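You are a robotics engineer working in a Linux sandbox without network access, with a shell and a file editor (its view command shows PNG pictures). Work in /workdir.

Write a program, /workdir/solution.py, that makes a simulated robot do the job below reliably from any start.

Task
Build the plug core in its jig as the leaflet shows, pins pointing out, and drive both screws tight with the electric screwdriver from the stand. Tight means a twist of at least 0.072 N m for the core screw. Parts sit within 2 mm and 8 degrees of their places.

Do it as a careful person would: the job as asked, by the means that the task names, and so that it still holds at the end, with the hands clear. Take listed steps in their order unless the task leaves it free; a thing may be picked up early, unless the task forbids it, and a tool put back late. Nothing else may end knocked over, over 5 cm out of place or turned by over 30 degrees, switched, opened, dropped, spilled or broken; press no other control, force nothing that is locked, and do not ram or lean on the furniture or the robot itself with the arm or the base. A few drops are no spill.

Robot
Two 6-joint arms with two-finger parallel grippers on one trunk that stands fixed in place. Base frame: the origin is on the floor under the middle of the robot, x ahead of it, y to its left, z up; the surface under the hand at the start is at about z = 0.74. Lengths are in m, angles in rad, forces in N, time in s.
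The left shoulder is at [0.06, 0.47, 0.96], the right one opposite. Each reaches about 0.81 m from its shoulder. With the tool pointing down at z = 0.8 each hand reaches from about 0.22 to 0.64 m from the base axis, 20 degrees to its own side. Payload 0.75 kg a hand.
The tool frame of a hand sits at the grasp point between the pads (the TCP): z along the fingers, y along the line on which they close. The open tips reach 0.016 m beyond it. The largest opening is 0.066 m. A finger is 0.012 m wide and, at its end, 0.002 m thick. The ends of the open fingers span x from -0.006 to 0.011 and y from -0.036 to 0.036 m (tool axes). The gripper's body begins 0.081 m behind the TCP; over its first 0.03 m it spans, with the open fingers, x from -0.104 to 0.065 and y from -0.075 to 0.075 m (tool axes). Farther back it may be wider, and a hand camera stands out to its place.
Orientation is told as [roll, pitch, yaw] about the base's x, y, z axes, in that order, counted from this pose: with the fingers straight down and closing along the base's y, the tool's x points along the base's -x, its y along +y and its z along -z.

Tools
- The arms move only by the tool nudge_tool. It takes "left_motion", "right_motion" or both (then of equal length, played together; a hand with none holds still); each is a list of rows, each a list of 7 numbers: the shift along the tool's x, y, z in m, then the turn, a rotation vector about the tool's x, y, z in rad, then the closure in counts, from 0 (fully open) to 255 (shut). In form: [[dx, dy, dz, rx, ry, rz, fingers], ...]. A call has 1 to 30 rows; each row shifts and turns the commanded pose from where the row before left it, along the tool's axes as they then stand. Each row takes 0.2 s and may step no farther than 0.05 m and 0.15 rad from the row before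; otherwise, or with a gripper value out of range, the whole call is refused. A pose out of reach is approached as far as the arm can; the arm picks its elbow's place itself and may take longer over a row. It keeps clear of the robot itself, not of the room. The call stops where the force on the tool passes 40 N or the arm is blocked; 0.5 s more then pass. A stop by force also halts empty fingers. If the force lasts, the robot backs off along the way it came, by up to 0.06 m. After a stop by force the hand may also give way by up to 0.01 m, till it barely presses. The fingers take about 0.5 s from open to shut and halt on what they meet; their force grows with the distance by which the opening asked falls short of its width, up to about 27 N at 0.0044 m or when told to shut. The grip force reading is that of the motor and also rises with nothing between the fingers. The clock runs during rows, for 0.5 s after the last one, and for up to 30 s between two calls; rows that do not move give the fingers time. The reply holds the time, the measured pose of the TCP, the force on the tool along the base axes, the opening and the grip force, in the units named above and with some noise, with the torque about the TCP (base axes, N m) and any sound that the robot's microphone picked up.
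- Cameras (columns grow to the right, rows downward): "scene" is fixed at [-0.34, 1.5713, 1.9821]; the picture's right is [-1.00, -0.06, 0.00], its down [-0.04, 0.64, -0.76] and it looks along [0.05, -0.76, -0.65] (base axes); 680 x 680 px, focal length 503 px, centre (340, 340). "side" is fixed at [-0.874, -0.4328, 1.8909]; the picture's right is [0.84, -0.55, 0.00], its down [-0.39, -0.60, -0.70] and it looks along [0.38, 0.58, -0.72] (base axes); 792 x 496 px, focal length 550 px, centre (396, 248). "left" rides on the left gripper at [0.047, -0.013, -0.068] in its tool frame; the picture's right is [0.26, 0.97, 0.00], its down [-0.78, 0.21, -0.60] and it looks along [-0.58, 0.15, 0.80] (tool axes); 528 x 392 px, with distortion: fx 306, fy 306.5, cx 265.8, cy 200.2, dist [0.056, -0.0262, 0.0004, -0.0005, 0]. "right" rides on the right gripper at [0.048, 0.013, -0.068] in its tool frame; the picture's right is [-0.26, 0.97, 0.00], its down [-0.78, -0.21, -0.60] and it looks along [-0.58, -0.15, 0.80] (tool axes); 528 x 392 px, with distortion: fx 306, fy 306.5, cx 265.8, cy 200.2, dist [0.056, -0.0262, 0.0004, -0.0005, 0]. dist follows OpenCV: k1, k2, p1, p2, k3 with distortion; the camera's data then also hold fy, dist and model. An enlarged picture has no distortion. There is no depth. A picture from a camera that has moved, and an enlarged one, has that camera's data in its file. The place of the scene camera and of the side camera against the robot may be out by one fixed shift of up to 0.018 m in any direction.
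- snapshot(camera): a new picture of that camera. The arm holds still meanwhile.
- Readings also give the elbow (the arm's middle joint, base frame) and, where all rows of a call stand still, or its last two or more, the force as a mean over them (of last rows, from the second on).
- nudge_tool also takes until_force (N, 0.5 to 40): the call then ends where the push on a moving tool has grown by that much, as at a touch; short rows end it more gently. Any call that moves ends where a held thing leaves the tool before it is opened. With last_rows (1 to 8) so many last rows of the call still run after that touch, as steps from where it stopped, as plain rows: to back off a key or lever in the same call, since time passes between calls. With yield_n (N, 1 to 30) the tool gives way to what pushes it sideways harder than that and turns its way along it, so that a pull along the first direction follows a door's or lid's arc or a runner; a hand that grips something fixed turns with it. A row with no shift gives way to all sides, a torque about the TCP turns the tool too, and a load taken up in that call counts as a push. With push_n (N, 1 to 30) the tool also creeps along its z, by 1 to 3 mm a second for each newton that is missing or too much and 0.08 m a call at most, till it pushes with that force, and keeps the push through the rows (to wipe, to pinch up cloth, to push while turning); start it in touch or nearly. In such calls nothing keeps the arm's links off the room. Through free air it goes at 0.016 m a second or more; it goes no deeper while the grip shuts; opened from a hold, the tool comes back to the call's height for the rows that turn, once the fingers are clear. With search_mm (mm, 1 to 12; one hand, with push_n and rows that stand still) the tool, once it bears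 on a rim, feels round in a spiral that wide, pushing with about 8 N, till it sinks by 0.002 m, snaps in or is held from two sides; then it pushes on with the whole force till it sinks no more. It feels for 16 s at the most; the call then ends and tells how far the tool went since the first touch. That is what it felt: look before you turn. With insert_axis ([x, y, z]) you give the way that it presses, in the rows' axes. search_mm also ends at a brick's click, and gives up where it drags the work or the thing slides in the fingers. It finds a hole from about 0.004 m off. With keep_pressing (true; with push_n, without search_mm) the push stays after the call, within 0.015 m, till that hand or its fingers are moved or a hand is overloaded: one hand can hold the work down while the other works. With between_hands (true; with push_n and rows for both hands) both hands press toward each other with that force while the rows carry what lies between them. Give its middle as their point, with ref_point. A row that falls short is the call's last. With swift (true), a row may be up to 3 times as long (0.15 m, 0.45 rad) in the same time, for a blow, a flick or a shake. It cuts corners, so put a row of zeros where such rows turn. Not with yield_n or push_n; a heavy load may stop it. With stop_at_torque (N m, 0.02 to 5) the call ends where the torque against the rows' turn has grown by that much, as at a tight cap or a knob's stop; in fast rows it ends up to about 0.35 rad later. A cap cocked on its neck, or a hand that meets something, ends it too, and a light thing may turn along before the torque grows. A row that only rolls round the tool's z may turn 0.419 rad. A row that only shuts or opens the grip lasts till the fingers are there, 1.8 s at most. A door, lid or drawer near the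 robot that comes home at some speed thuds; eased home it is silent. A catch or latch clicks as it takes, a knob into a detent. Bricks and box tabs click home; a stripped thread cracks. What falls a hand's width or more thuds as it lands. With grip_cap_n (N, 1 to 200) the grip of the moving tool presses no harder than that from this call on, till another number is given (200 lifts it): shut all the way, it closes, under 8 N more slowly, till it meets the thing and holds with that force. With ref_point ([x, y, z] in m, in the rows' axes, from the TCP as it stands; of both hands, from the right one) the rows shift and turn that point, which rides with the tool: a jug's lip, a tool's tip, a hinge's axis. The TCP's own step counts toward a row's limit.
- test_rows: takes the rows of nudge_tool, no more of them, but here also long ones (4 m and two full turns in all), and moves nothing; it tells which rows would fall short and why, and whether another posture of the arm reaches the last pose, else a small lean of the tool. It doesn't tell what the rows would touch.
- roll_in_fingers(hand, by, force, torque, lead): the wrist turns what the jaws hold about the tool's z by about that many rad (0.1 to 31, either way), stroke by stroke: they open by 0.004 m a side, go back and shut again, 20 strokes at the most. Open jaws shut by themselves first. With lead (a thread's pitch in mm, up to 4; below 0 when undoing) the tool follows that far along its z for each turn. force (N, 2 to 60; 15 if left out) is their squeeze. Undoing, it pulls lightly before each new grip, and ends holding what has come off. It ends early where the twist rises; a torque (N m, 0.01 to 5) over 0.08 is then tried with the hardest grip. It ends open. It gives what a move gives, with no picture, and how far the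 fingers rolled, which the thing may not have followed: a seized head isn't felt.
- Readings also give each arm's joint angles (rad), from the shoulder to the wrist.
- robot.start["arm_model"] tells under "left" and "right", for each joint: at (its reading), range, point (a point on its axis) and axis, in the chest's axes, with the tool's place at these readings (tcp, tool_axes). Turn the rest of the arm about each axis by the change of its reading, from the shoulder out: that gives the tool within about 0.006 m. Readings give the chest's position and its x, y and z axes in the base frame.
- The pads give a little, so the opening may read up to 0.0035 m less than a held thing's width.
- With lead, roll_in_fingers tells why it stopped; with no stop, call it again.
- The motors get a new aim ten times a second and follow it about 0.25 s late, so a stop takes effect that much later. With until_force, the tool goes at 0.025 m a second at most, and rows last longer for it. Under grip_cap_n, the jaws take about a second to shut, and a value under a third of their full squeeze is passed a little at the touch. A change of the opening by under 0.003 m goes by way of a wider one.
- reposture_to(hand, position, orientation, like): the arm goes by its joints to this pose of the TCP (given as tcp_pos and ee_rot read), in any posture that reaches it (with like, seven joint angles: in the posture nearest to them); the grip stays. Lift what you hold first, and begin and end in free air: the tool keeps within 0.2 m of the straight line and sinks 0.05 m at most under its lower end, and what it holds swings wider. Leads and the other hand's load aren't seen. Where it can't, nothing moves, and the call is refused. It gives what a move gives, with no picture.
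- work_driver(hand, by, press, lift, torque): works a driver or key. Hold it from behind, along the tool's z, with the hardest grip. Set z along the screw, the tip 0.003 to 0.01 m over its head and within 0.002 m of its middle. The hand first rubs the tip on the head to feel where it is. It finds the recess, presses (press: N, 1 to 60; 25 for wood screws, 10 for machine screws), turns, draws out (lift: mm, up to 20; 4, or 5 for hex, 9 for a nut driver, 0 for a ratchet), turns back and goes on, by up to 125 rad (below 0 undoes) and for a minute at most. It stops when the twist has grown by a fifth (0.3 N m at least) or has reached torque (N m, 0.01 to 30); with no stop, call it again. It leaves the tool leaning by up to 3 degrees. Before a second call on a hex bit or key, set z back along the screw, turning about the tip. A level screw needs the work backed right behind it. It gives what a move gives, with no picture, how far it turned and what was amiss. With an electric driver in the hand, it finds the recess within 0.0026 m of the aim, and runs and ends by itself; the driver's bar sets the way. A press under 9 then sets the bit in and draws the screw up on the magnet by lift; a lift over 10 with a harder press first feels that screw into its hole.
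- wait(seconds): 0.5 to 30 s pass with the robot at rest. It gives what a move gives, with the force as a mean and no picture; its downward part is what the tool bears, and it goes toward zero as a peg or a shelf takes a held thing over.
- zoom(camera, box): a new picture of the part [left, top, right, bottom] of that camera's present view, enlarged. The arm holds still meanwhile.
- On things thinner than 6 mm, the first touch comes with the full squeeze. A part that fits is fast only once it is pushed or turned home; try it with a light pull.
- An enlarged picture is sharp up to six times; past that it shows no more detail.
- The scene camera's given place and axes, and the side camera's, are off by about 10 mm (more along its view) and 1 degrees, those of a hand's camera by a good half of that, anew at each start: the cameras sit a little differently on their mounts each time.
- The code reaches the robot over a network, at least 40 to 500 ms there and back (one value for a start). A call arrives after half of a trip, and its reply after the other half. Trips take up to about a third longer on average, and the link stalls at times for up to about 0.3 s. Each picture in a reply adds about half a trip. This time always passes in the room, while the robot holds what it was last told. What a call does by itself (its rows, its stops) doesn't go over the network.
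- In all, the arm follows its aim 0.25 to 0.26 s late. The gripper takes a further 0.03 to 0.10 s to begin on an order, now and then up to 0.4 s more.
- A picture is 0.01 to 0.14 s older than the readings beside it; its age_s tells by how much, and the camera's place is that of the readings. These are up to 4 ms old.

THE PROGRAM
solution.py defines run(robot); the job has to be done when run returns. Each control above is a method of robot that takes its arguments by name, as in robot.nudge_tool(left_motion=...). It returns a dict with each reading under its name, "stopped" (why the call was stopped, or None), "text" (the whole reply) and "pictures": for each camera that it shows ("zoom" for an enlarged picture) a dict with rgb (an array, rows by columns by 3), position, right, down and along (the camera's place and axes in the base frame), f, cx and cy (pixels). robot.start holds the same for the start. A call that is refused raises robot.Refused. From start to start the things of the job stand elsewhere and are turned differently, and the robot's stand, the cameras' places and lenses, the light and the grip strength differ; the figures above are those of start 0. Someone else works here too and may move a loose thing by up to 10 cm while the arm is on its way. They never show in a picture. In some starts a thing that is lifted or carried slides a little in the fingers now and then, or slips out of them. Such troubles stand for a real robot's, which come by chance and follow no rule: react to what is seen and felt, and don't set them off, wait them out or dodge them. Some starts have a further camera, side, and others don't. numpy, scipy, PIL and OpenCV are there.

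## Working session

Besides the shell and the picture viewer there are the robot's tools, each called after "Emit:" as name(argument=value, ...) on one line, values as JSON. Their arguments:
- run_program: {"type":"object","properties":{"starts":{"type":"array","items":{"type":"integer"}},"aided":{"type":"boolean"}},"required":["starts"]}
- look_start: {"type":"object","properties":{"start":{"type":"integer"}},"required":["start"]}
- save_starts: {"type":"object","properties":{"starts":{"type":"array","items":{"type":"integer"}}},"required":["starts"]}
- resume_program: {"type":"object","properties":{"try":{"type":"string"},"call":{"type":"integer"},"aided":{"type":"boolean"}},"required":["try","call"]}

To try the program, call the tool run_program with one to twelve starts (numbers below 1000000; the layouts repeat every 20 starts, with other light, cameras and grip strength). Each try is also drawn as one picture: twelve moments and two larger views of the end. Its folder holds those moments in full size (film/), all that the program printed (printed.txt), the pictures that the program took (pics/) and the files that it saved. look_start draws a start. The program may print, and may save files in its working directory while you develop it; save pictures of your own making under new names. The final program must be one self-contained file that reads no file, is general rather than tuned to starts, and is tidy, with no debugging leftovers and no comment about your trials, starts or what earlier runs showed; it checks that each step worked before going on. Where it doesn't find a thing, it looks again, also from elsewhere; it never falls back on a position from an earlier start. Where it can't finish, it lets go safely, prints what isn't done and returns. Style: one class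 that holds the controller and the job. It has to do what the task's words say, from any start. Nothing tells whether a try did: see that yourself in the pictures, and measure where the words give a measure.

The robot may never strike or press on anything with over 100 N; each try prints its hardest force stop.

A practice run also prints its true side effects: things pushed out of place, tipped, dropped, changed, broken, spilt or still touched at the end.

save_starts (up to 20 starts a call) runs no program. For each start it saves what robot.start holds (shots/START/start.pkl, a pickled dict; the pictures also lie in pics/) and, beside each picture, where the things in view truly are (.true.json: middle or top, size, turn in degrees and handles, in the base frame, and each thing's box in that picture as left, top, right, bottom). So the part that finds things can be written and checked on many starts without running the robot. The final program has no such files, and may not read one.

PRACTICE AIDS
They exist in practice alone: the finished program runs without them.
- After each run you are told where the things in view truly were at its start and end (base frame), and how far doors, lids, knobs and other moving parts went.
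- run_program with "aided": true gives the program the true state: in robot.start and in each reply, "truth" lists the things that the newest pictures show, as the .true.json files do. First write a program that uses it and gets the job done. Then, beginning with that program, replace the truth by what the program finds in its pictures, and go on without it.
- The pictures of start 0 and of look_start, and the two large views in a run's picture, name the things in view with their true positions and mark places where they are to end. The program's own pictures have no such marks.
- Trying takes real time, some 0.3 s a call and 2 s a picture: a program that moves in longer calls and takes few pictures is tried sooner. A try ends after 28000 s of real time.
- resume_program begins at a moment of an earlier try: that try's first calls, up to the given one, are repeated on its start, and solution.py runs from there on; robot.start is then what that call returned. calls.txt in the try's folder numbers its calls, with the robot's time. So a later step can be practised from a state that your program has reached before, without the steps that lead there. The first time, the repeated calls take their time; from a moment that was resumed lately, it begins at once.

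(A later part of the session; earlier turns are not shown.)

```bash
cd /workdir && ls && wc -l src/*.py && cat mk && cat src/g_drive.py
```

```text
dev
lg
mk
pics
runs
shots
solution.py
src
src_032
src_036
start0
v
   186 src/a_geom.py
   118 src/b_shapes.py
   382 src/c_vision.py
   244 src/d_arm.py
   624 src/e_job.py
   471 src/f_handle.py
   213 src/g_drive.py
  2238 total
#!/bin/bash
cd /workdir; if [ -n "$1" ]; then cat src/[a-y]_*.py dev/harness.py dev/$1.py > solution.py; else cat src/*.py > solution.py; fi; python -c "import solution"
    # ------------------------------------------------------------ the screwdriver

    def head_of(self, name):
        return apply(self.pose_of(name), SCREW_LENGTH * MM * UP)

    def driver_is_away(self):
        return self.base.get("driver") == "stand" and abs(yaw_of(self.socket["driver"])) < 20 * DEG

    def take_driver(self):
        """Takes the driver from the side, so that the camera looks down its shaft; returns the hand that has it."""
        if self.base.get("driver") in HANDS:
            return self.base["driver"]
        self.locate("driver")
        hand, grip, width, skew = self.plan_grip("driver")
        if self.socket["driver"] is None:
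            self.pick("driver", hand, grip, width, skew)
            return hand
        self.set_fingers(hand, OPEN)
        self.travel(hand, self.pose_of("driver") @ grip @ at(0, 0, -50))
        for tolerance in (2 * MM, 1 * MM):
            seen = self.look_at(hand, "stand", 0.11)
            if "driver" not in seen:
                if self.setbacks % 4 == 3:
                    self.forget("driver" if seen else "stand")
                raise InterruptedError("the driver cannot be made out in its stand")
            self.approach(hand, self.pose_of("driver") @ grip, tolerance=tolerance, tries=4, stride=15 * MM)
        self.pinch(hand, "driver", grip, width)
        self.approach(hand, raised(self.tool(hand), 0.08), self.bit(), 3 * MM, 2)
        return hand

    def bit(self):
        return self.local["driver"][:3, 3]

    def see_bit(self, target):
        """Measures how the driver sits in the fingers and where the target is under its bit."""
        if not self.sees_held("driver", target, apply(self.pose_of("driver"), 0.06 * UP), 0.05):
            raise InterruptedError(f"the driver cannot be made out over the {target}")

    def over_screw(self, name, attitude, level):
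        """The tool's pose that has the bit at a level (mm) over the screw's head."""
        return frame(attitude[:3, :3], self.head_of(name) + level * MM * UP) @ inverse(self.local["driver"])

    def off_screw(self, name):
        return (self.pose_of("driver")[:3, 3] - self.head_of(name)) / MM

    def sees_bit_in(self, name):
        self.see_bit("cover")
        return length(self.off_screw(name)[:2]) < 2.6

    def set_bit(self, name, hand, attitude):
        """Brings the bit down on the screw's head and stirs till it drops into the recess."""
        self.travel(hand, self.over_screw(name, attitude, 20))
        for _ in range(3):
            for level in (5, 2):
                self.see_bit("cover")
                self.approach(hand, self.over_screw(name, attitude, level), self.bit(), level * 0.35 * MM)
            self.load[hand] = -2.5
            self.stir(hand, [self.over_screw(name, attitude, -3)] * 8, [MM] * 7 + [0], self.bit())
            if self.sees_bit_in(name):
                return
            self.draw_out(hand, self.bit())
        raise InterruptedError(f"the bit does not find the head of the {name}")

    def run_down(self, name, hand, attitude):
        """Presses, which starts the motor, for twice the time that the screw needs to run down and come tight."""
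        self.note_seated(name, "cover", SEATS[name][1] @ at(0, 0, -SCREW_TRAVEL))
        joints, force, firm = self.joints_for(hand, self.over_screw(name, attitude, -5)), DRIVING_PRESS - 3, 0
        self.press(hand, joints, force / 4)
        self.press(hand, joints, force, 8)
        for _ in range(7):
            was_firm = self.force(hand)[2] > DRIVING_PRESS - 3
            force += np.clip(DRIVING_PRESS - self.force(hand)[2], -2, 3)
            self.press(hand, joints, force, 6)
            firm += was_firm and self.force(hand)[2] > DRIVING_PRESS - 2
            if firm == 4 or self.off_screw(name)[2] < -13 or force > 1.5 * DRIVING_PRESS:
                break
        for force in (5, 1):
            self.press(hand, self.joints[hand], force)
        if firm < 4 or not self.sees_bit_in(name):
            raise InterruptedError(f"the bit has not stayed firmly in the {name}")

    def drive(self, name):
        """Drives one screw; after a mishap it begins with a look at the core and a fresh grip on the driver."""
        if self.setbacks:
            self.return_driver()
            self.settle_core()
        hand, attitudes = self.take_driver(), self.goals_of("driver")
        choice = self.easiest("driver", attitudes, self.variety(len(attitudes)))
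        if choice is None:
            raise InterruptedError("the driver does not get to the screws the way it is held")
        self.set_bit(name, hand, attitudes[choice])
        self.run_down(name, hand, attitudes[choice])
        self.draw_out(hand, self.bit())

    def stand_driver(self, hand):
        """Lets the held driver down into its stand, turned as nearly as it was as the hand can."""
        def goal(level):
            return self.over_stand(level)[choice] @ inverse(self.local["driver"])

        choice = self.easiest("driver", self.over_stand(0), abs(DRIVER_TURNS) / 3)
        if choice is None:
            self.put_down("driver", hand)
            raise InterruptedError("the driver does not get to its stand the way it is held")
        self.travel(hand, goal(20))
        for level in (8, 4):
            self.see_bit("stand")
            self.approach(hand, goal(level), self.bit(), level * 0.25 * MM, 4)
        self.lower(hand, goal(-12), self.bit(), 4 * MM, 2.5 * TOUCH)
        if length(gap_between(self.tool(hand), goal(-14), self.bit())[:3]) > 7.5 * MM:
            raise InterruptedError("the bit missed the hole of the stand")
        self.approach(hand, goal(-60), self.bit(), 3 * MM, 1)
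        self.approach(hand, goal(-64.5), tolerance=1 * MM, tries=3, stride=2.5 * MM)
        for opening in (self.opening(hand) + 3, OPEN):
            self.set_fingers(hand, opening)
        self.note_seated("driver", "stand", DRIVER_SOCKET @ frame(about_z(DRIVER_TURNS[choice] * DEG)))
        self.approach(hand, self.tool(hand) @ at(0, 0, -55), tolerance=5 * MM, tries=1, stride=15 * MM)
        seen = self.look_at(hand, "stand", 0.11)
        if seen and "driver" not in seen:
            self.forget("driver")
            raise InterruptedError("the driver does not stand in its stand")

    def return_driver(self):
        for _ in range(4):
            if not self.driver_is_away():
                self.stand_driver(self.take_driver())

    def settle_core(self):
        """Sees to it that the closed core still lies in its jig."""
        if "cover" in self.base and not self.is_seen_seated("cover"):
            self.forget("shell")
            self.last_seen["core"], self.large_parts = self.last_seen["shell"], ("core",)
        if "core" in self.large_parts:
            self.persist(self.fit, "core")
            self.forget("core")
            self.large_parts = ("shell", "cover")
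            for name in STEPS:
                self.note_seated(name, SEATS[name][0], self.socket[name])

    # ------------------------------------------------------------ the job as a whole

    def get_clear(self):
        """After a mishap: lifts the hands off the work and notes what they have lost."""
        for hand in set(HANDS) - self.parked:
            held = next((name for name, base in self.base.items() if base == hand), None)
            self.relax(hand)
            if apply(self.tool(hand), TIP)[2] < TABLE + (0.22 if held == "driver" else 0.06):
                self.draw_out(hand, self.bit() if held == "driver" else TIP)
            if held:
                self.set_fingers(hand, 0)
            if held and self.opening(hand) < 1:
                self.forget(held)
            if held not in self.base:
                self.set_fingers(hand, OPEN)
            elif held != "driver" and self.setbacks % 3 == 0:
                self.put_down(held, hand)

    def persist(self, step, *arguments):
        """Does a step, and after a mishap gets clear and does it again."""
        before, self.setbacks = self.setbacks, 0
        while self.setbacks < 12:
            try:
                if self.setbacks:
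                    self.get_clear()
                outcome, self.setbacks = step(*arguments), before
                return outcome
            except InterruptedError as mishap:
                print("Mishap:", mishap)
                self.setbacks += 1
        raise RuntimeError("too many mishaps in one step")

    def work(self):
        self.persist(self.survey)
        for name in FIXTURES:
            self.persist(self.find, name)
        for name in POCKETS:
            self.persist(self.locate, name)
        for name in STEPS:
            if name == "cover":
                self.mend(name)
            self.persist(self.fit, name)
        for _ in range(3):
            for name in self.loose:
                self.persist(self.drive, name)
            self.persist(self.return_driver)
            self.persist(self.settle_core)
            self.loose = [name for name in self.loose if not self.persist(self.is_seen_seated, name)]
            if not self.loose:
                return
        raise RuntimeError("a screw's head stays above the cover")

    def free_hands(self):
        """Puts away what the hands still hold, and takes them clear of the work."""
        for name, hand in list(self.base.items()):
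            if hand in HANDS and name == "driver" and self.setbacks < 6:
                self.return_driver()
            elif hand in HANDS:
                self.put_down(name, hand)
        for hand in sorted(set(HANDS) - self.parked):
            self.park(hand)

    def run(self):
        for stage in (self.work, lambda: self.persist(self.free_hands)):
            try:
                stage()
            except (RuntimeError, self.robot.Refused) as trouble:
                print("Cannot go on:", trouble)
        undone = [f"the {name} is not fitted" for name in STEPS if name not in self.done]
        undone += [f"the {name} is not tight" for name in self.loose]
        undone += ["the core is out of its jig"] * ("core" in self.large_parts)
        undone += ["the driver is not back in its stand"] * (not self.driver_is_away())
        print("Not done: " + "; ".join(undone) if undone else "The plug core is built and both screws are tight.")
```

```bash
cd /workdir && cat dev/x.py dev/full.py dev/drop.py && cat dev/harness.py
```

```text
def run(robot):
    j=Dev.auto(robot)
    for name in SCREWS: j.persist(j.drive,name)
    j.persist(j.return_driver); j.persist(j.settle_core); print([j.persist(j.is_seen_seated,n) for n in SCREWS])
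def run(robot):
    Dev(Counted(robot)).run()
class Dropper(Dev):
    """dev only: lets each small part fall once somewhere between its place and the seat"""
    dropped=None
    def insert(s,name,hand,symmetry):
        if s.dropped is None: s.dropped=set(); s.rng=np.random.default_rng(int(abs(s.estimate).sum()*1e6)%99991)
        if name not in s.dropped and s.rng.random()<0.5:
            k=min(1,s.rng.uniform(0.05,1.2)); to=s.over_seat(name,0)[:3,3]+np.r_[s.rng.normal(0,.012,2),0]
            for f in (1,.7,.4,0):
                g=shifted(s.tool(hand),f*k*(to-s.middle_of(name))*(1,1,0)+UP*.012)
                if np.isfinite(s.reach_costs(hand,g[None],s.opening(hand),s.obstacles())[0]): break
            s.dropped.add(name); s.travel(hand,g); log('DROP',name,s.middle_of(name)*1000); s.set_fingers(hand,OPEN); s.set_fingers(hand,0); raise InterruptedError('dropped '+name)
        s.dropped.add(name)
        return super().insert(name,hand,symmetry)
def run(robot):
    Dropper(Counted(robot)).run()
# ---- development harness (not part of the final program)
import pickle, time, os, traceback, warnings
warnings.filterwarnings("ignore",message="Gimbal")
np.set_printoptions(precision=2,suppress=True,linewidth=200)
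LOG=[None]; LAST=[None]; NCALL=[0]; JOB=[None]
def log(*a):
    if LOG[0] is None: LOG[0]=open('log.txt','w')
    print(f'[{NCALL[0]}]',*a,file=LOG[0],flush=True)
def ps(T): return '(%.1f %.1f %.1f | %.1f %.1f %.1f)'%(*(T[:3,3]*1000),*Rotation.from_matrix(T[:3,:3]).as_euler('xyz',degrees=True))
def ss(v): return '(%.1f %.1f %.1f | %.1f %.1f %.1f)'%tuple(v/spread(1,1,1,1,1,1))
class Counted:
    def __init__(s,r): s.r=r; s.start=r.start; s.Refused=r.Refused; s.moves=[]
    def __getattr__(s,n):
        def f(**k):
            out=getattr(s.r,n)(**k); NCALL[0]+=1
            if out.get('stopped'): log('STOPPED',out['stopped'])
            t=out['text']
            for key in ('heard','sound','microphone'):
                if key in t.lower(): i=t.lower().find(key); log('SOUND',t[max(0,i-30):i+120].replace('\n',' ')); break
            if out.get('truth'):
                for q in out['truth']: TRUTH[q['name']]=q
                TRUTH['all']=out['truth']
            return out
        return f
TRUTH={}; T0=time.time()
_track=track
def track(picture,bodies,groups):
    out=_track(picture,bodies,groups); TRACKS.append((picture,bodies,groups,out)); return out
TRACKS=[]; GUESS=[]; _worth=worth
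def worth(g): GUESS.append(g); return _worth(g)
def dump(tag):
    if not TRACKS: return ''
    picture,bodies,groups,out=max(TRACKS,key=lambda t:evidence(t[3][0])); TRACKS.clear()
    key=lambda m: next((k for k,v in SHAPES.items() if v is m),None) or float(np.min(abs(m['points'][:,1]))*2000-.4)
    strip=lambda B:[{**{k:v for k,v in b.items() if k!='edges'},'model':key(b['model'])} for b in B]
    with open('fits.pkl','ab') as f: pickle.dump(dict(n=NCALL[0],tag=tag,png=cv2.imencode('.jpg',picture['rgb'].astype('u1'),[1,97,cv2.IMWRITE_JPEG_SAMPLING_FACTOR,cv2.IMWRITE_JPEG_SAMPLING_FACTOR_444])[1],f=picture['f'],centre=picture['centre'],bodies=strip(bodies),groups=groups,out=strip(out[0])),f)
    return ' '.join('%s %.2f/%d %s'%(b['name'],b['match'],b['shown'],ss(out[1][b['name']]['step'])) for b in out[0] if b['fitted'] and b['shown']>0)
class Dev(PlugCoreJob):
    def study(s,hand,picture,doubts,*a,**k):
        TRACKS.clear(); r=super().study(hand,picture,doubts,*a,**k); log('  study',hand[0],dump('study')); return r
    def recognise(s,hand,wide,votes,point,name):
        TRACKS.clear(); t=time.process_time(); r=super().recognise(hand,wide,votes,point,name); log('  recognise',hand[0],name,point[:2]*1000,r,dump('recognise'),'%.1fs'%(time.process_time()-t)); return r
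    def close_look(s,hand,name,point,reach):
        t=time.process_time(); look,g=super().close_look(hand,name,point,reach); TRACKS.clear()
        log('  close',hand[0],name,point*1000,[('F' if q['rest'] is not None else 'L')+'%.2f/%d'%(q['bodies'][0]['match'],q['bodies'][0]['shown']) for q in g[:3]],'%.1fs'%(time.process_time()-t))
        B=look['bodies']+(g[0]['bodies'] if g else []); TRACKS.append((look,B,{},(B,{'sought':{'step':np.zeros(6)}}))); dump('close'); s.checkpoint('close',name=name,point=point,hand=hand,reach=reach); return look,g
    def identify(s,name,look,guesses):
        t=time.process_time(); GUESS.clear(); r=super().identify(name,look,guesses); TRACKS.clear()
        G=sorted({id(g):g for g in GUESS if len(g['bodies'])>1}.values(),key=_worth,reverse=True); mid=SHAPES[kind_of(name)]['points']; mid=(mid.max(0)+mid.min(0))/2
        log(' IDENT',name,r,'%.0fs'%(time.process_time()-t),*['%s%d %s %s t%.0f;'%('F' if g['rest'] is not None else 'L',_worth(g),np.array([b['match'] for b in g['bodies']]),(apply(g['pose'],mid)*1000).round(),np.arccos(np.clip(g['pose'][2,2],-1,1))/DEG) for g in G[:2]],
            'TRUE',[(*[round(v*1000) for v in q['centre']],q.get('tilt')) for q in TRUTH.get('all',[]) if q['name'].endswith(kind_of(name))]); return r
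    def find_mount(s,hand):
        TRACKS.clear(); r=super().find_mount(hand); log('mount',hand,[('%.2f'%t[3][0][0]['match'],ss(t[3][1]['fingers']['step'])) for t in TRACKS]); dump('mount'); return r
    def send(s,hand,aims,**k):
        r=super().send(hand,aims,**k)
        with open('moves.pkl','ab') as f: pickle.dump(dict(n=NCALL[0],hand=hand,rows=len(aims),aim=s.aim[hand],u=s.joints[hand],tool=s.tool(hand),bias=s.bias[hand],F=s.reading[hand+'_contact_force'],M=s.reading[hand+'_ft_torque'],w=s.opening(hand),t=s.reading['time_s'],held=[n for n,b in s.base.items() if b==hand]),f)
        return r
    def approach(s,hand,goal,point=TIP,*a,**k):
        n=NCALL[0]; r=super().approach(hand,goal,point,*a,**k); log('  approach',NCALL[0]-n,ss(gap_between(s.tool(hand),goal,point))); return r
    def travel(s,hand,goal):
        r=super().travel(hand,goal); log(' travel',hand[0],s.joints[hand],ss(gap_between(s.tool(hand),goal,TIP))); return r
    def where(s,hand):
        n=next((n for n,b in s.base.items() if b==hand and n in SEATS and SEATS[n][0] in s.base),None)
        return ss(step_between(s.over_seat(n,0),s.pose_of(n))) if n else ''
    def stir(s,hand,poses,radii,point=TIP):
        super().stir(hand,poses,radii,point); log('    stir',s.where(hand),s.force(hand),'%.1f'%s.load[hand])
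    def lower(s,hand,goal,point=TIP,*a,**k):
        n=NCALL[0]; r=super().lower(hand,goal,point,*a,**k); log('  lower',NCALL[0]-n,ss(gap_between(s.tool(hand),goal,point)),s.force(hand),s.where(hand)); return r
    def learn(s,*a):
        super().learn(*a)
        if s.oddness>25: log('  odd',a[1],'%.0f'%s.oddness)
    def plan_grip(s,name):
        t=time.process_time(); r=super().plan_grip(name); log('PLAN',name,r[0],'lean %.0f'%(np.arcsin((s.pose_of(name)@r[1])[2,0])/DEG),r[2:],'at',ps(s.pose_of(name)),s.base[name],'%.1fs'%(time.process_time()-t)); return r
    def put_down(s,name,hand):
        log('PUT DOWN',name); super().put_down(name,hand); log(' put at',s.last_seen[name]*1000)
    def feel_in(s,name,hand,dip):
        log(' FEEL',name,dip); return super().feel_in(name,hand,dip)
    def sees_held(s,name,*a):
        r=super().sees_held(name,*a); log('  held',r,s.where(s.base[name])); return r
    def sees_hold(s,name,picture):
        hand=s.base[name]; B,G=s.scene(hand,{name:HELD}); tl=lambda: np.arccos(np.clip(s.pose_of(name)[2,2],-1,1))/DEG; t0=tl()
        r=super().sees_hold(name,picture); TRACKS.clear(); TRACKS.append((picture,B,G,s.scene(hand,{name:HELD}))); dump('hold')
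        q=min([q for q in TRUTH.get('all',[]) if q['name'].endswith(kind_of(name))],key=lambda q:length(np.array(q['centre'])-s.middle_of(name)),default={})
        log('  HOLD',name,r,ss(step_between(G[name]['pose'],inverse(s.mount[hand])@s.local[name]@inverse([b for b in B if b['name']==name][0]['pose'])@G[name]['pose'])),'tilt %.0f>%.0f true %s'%(t0,tl(),q.get('tilt',0 if q else None))); return r
    def pinch(s,hand,name,grip,width):
        try: super().pinch(hand,name,grip,width)
        finally: log('  pinch',name,width,'%.1f'%s.opening(hand))
    def sits_right(s,hand,name):
        r=super().sits_right(hand,name); log(' SITS',name,r); return r
    def probe(s,tag):
        hand=s.base['driver']; p=s.picture(hand,apply(s.pose_of('driver'),(0,0,.003)),.012)
        B,G=s.scene(hand,{'driver':HELD}); TRACKS.clear(); TRACKS.append((p,B,G,(B,G))); dump(tag)
        log('S',tag,min(((s.pose_of('driver')[:3,3]-s.head_of(n))*1000 for n in SCREWS),key=length),s.reading[hand+'_contact_force'],[(q.get('pivot') or q['centre'],q.get('tilt'),q.get('yaw',q.get('now'))) for q in TRUTH.get('all',[]) if q['name'].endswith(('screw','shaft','driver'))])
    def sees_bit_in(s,name):
        r=super().sees_bit_in(name); s.probe('check'); return r
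    def press(s,hand,joints,force,rows=1):
        super().press(hand,joints,force,rows)
        if force>0: log('FELT %.1f'%force,s.force(hand),min((s.off_screw(n) for n in SCREWS),key=length))
    def persist(s,step,*a):
        def wrapped_step(*a):
            try: return step(*a)
            except InterruptedError as e: log('MISHAP',e); s.checkpoint('mishap'); raise
        log('STEP',step.__name__,*a); r=super().persist(wrapped_step,*a); s.checkpoint(step.__name__); return r
    def checkpoint(s,tag,**extra):
        if tag in('fit','mishap','failed'): log('TRUTH',[(q['name'][-7:],*[round(v*1000) for v in q['centre']],q.get('yaw'),q.get('tilt')) for q in TRUTH.get('all',[]) if abs(q['centre'][1])<.46 and not q['name'].endswith(('leaflet','shaft',': o'))])
        log('CHECKPOINT',tag,'t=%.0f'%s.reading['time_s']); d={k:v for k,v in s.__dict__.items() if k not in('robot','overviews')}; d['reading']={k:v for k,v in s.reading.items() if k!='pictures'}
        d['lens']={h:dict(s.robot.start['pictures'][h],rgb=np.zeros((392,528,0))) for h in HANDS}
        d['extra']=extra; d['truth']=TRUTH.get('all'); pickle.dump(d,open(f'state{NCALL[0]}.pkl','wb'))
    @classmethod
    def resume(cls,robot,run,n):
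        s=cls.__new__(cls); d=pickle.load(open(f'/workdir/runs/{run}/state{n}.pkl','rb')); s.robot=Counted(robot); s.robot.start=dict(robot.start,pictures=d.pop('lens')); s.__dict__.update(d); s.overviews=[]; NCALL[0]=n; s.done={k for k in SEATS if s.base.get(k)==SEATS[k][0]}; s.loose=list(SCREWS); s.large_parts=d.get('large_parts',('shell','cover'))
        if 'core' not in s.slots: s.slots['core']=len(s.estimate)+np.arange(4); s.estimate=np.pad(s.estimate,(0,4)); s.covariance=np.pad(s.covariance,(0,4))
        return s
    @classmethod
    def auto(cls,robot):
        import glob
        for f in sorted(glob.glob('/workdir/runs/0[3-9]*/calls.txt'),reverse=True):
            d=os.path.dirname(f)
            for l in open(f):
                w=l.split()
                if len(w)>2 and w[0].isdigit() and abs(float(w[1])-robot.start['time_s'])<.11 and os.path.exists(f'{d}/state{w[0]}.pkl'):
                    if np.allclose(pickle.load(open(f'{d}/state{w[0]}.pkl','rb'))['reading']['right_tcp_pos'],robot.start['right_tcp_pos'],atol=.002): return cls.resume(robot,os.path.basename(d),int(w[0]))
    limit=2700
    def route_to(s,*a):
        if time.time()-T0>s.limit: raise RuntimeError('dev time limit')
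        return super().route_to(*a)
    def work(s):
        try: super().work(); log('FINISHED')
        except Exception: log('FAILED',traceback.format_exc()); print(traceback.format_exc()[-100:]); s.checkpoint('failed')
        s.report()
    def report(s):
        for n in s.base: log('MAP',n,s.base[n],ps(s.pose_of(n)))
        for h in HANDS: log('ERR',h,s.estimate[s.slots[h]][:8]/DEG,ss(s.estimate[s.slots[h]][8:14]),'bias',s.bias[h]*1000)
```

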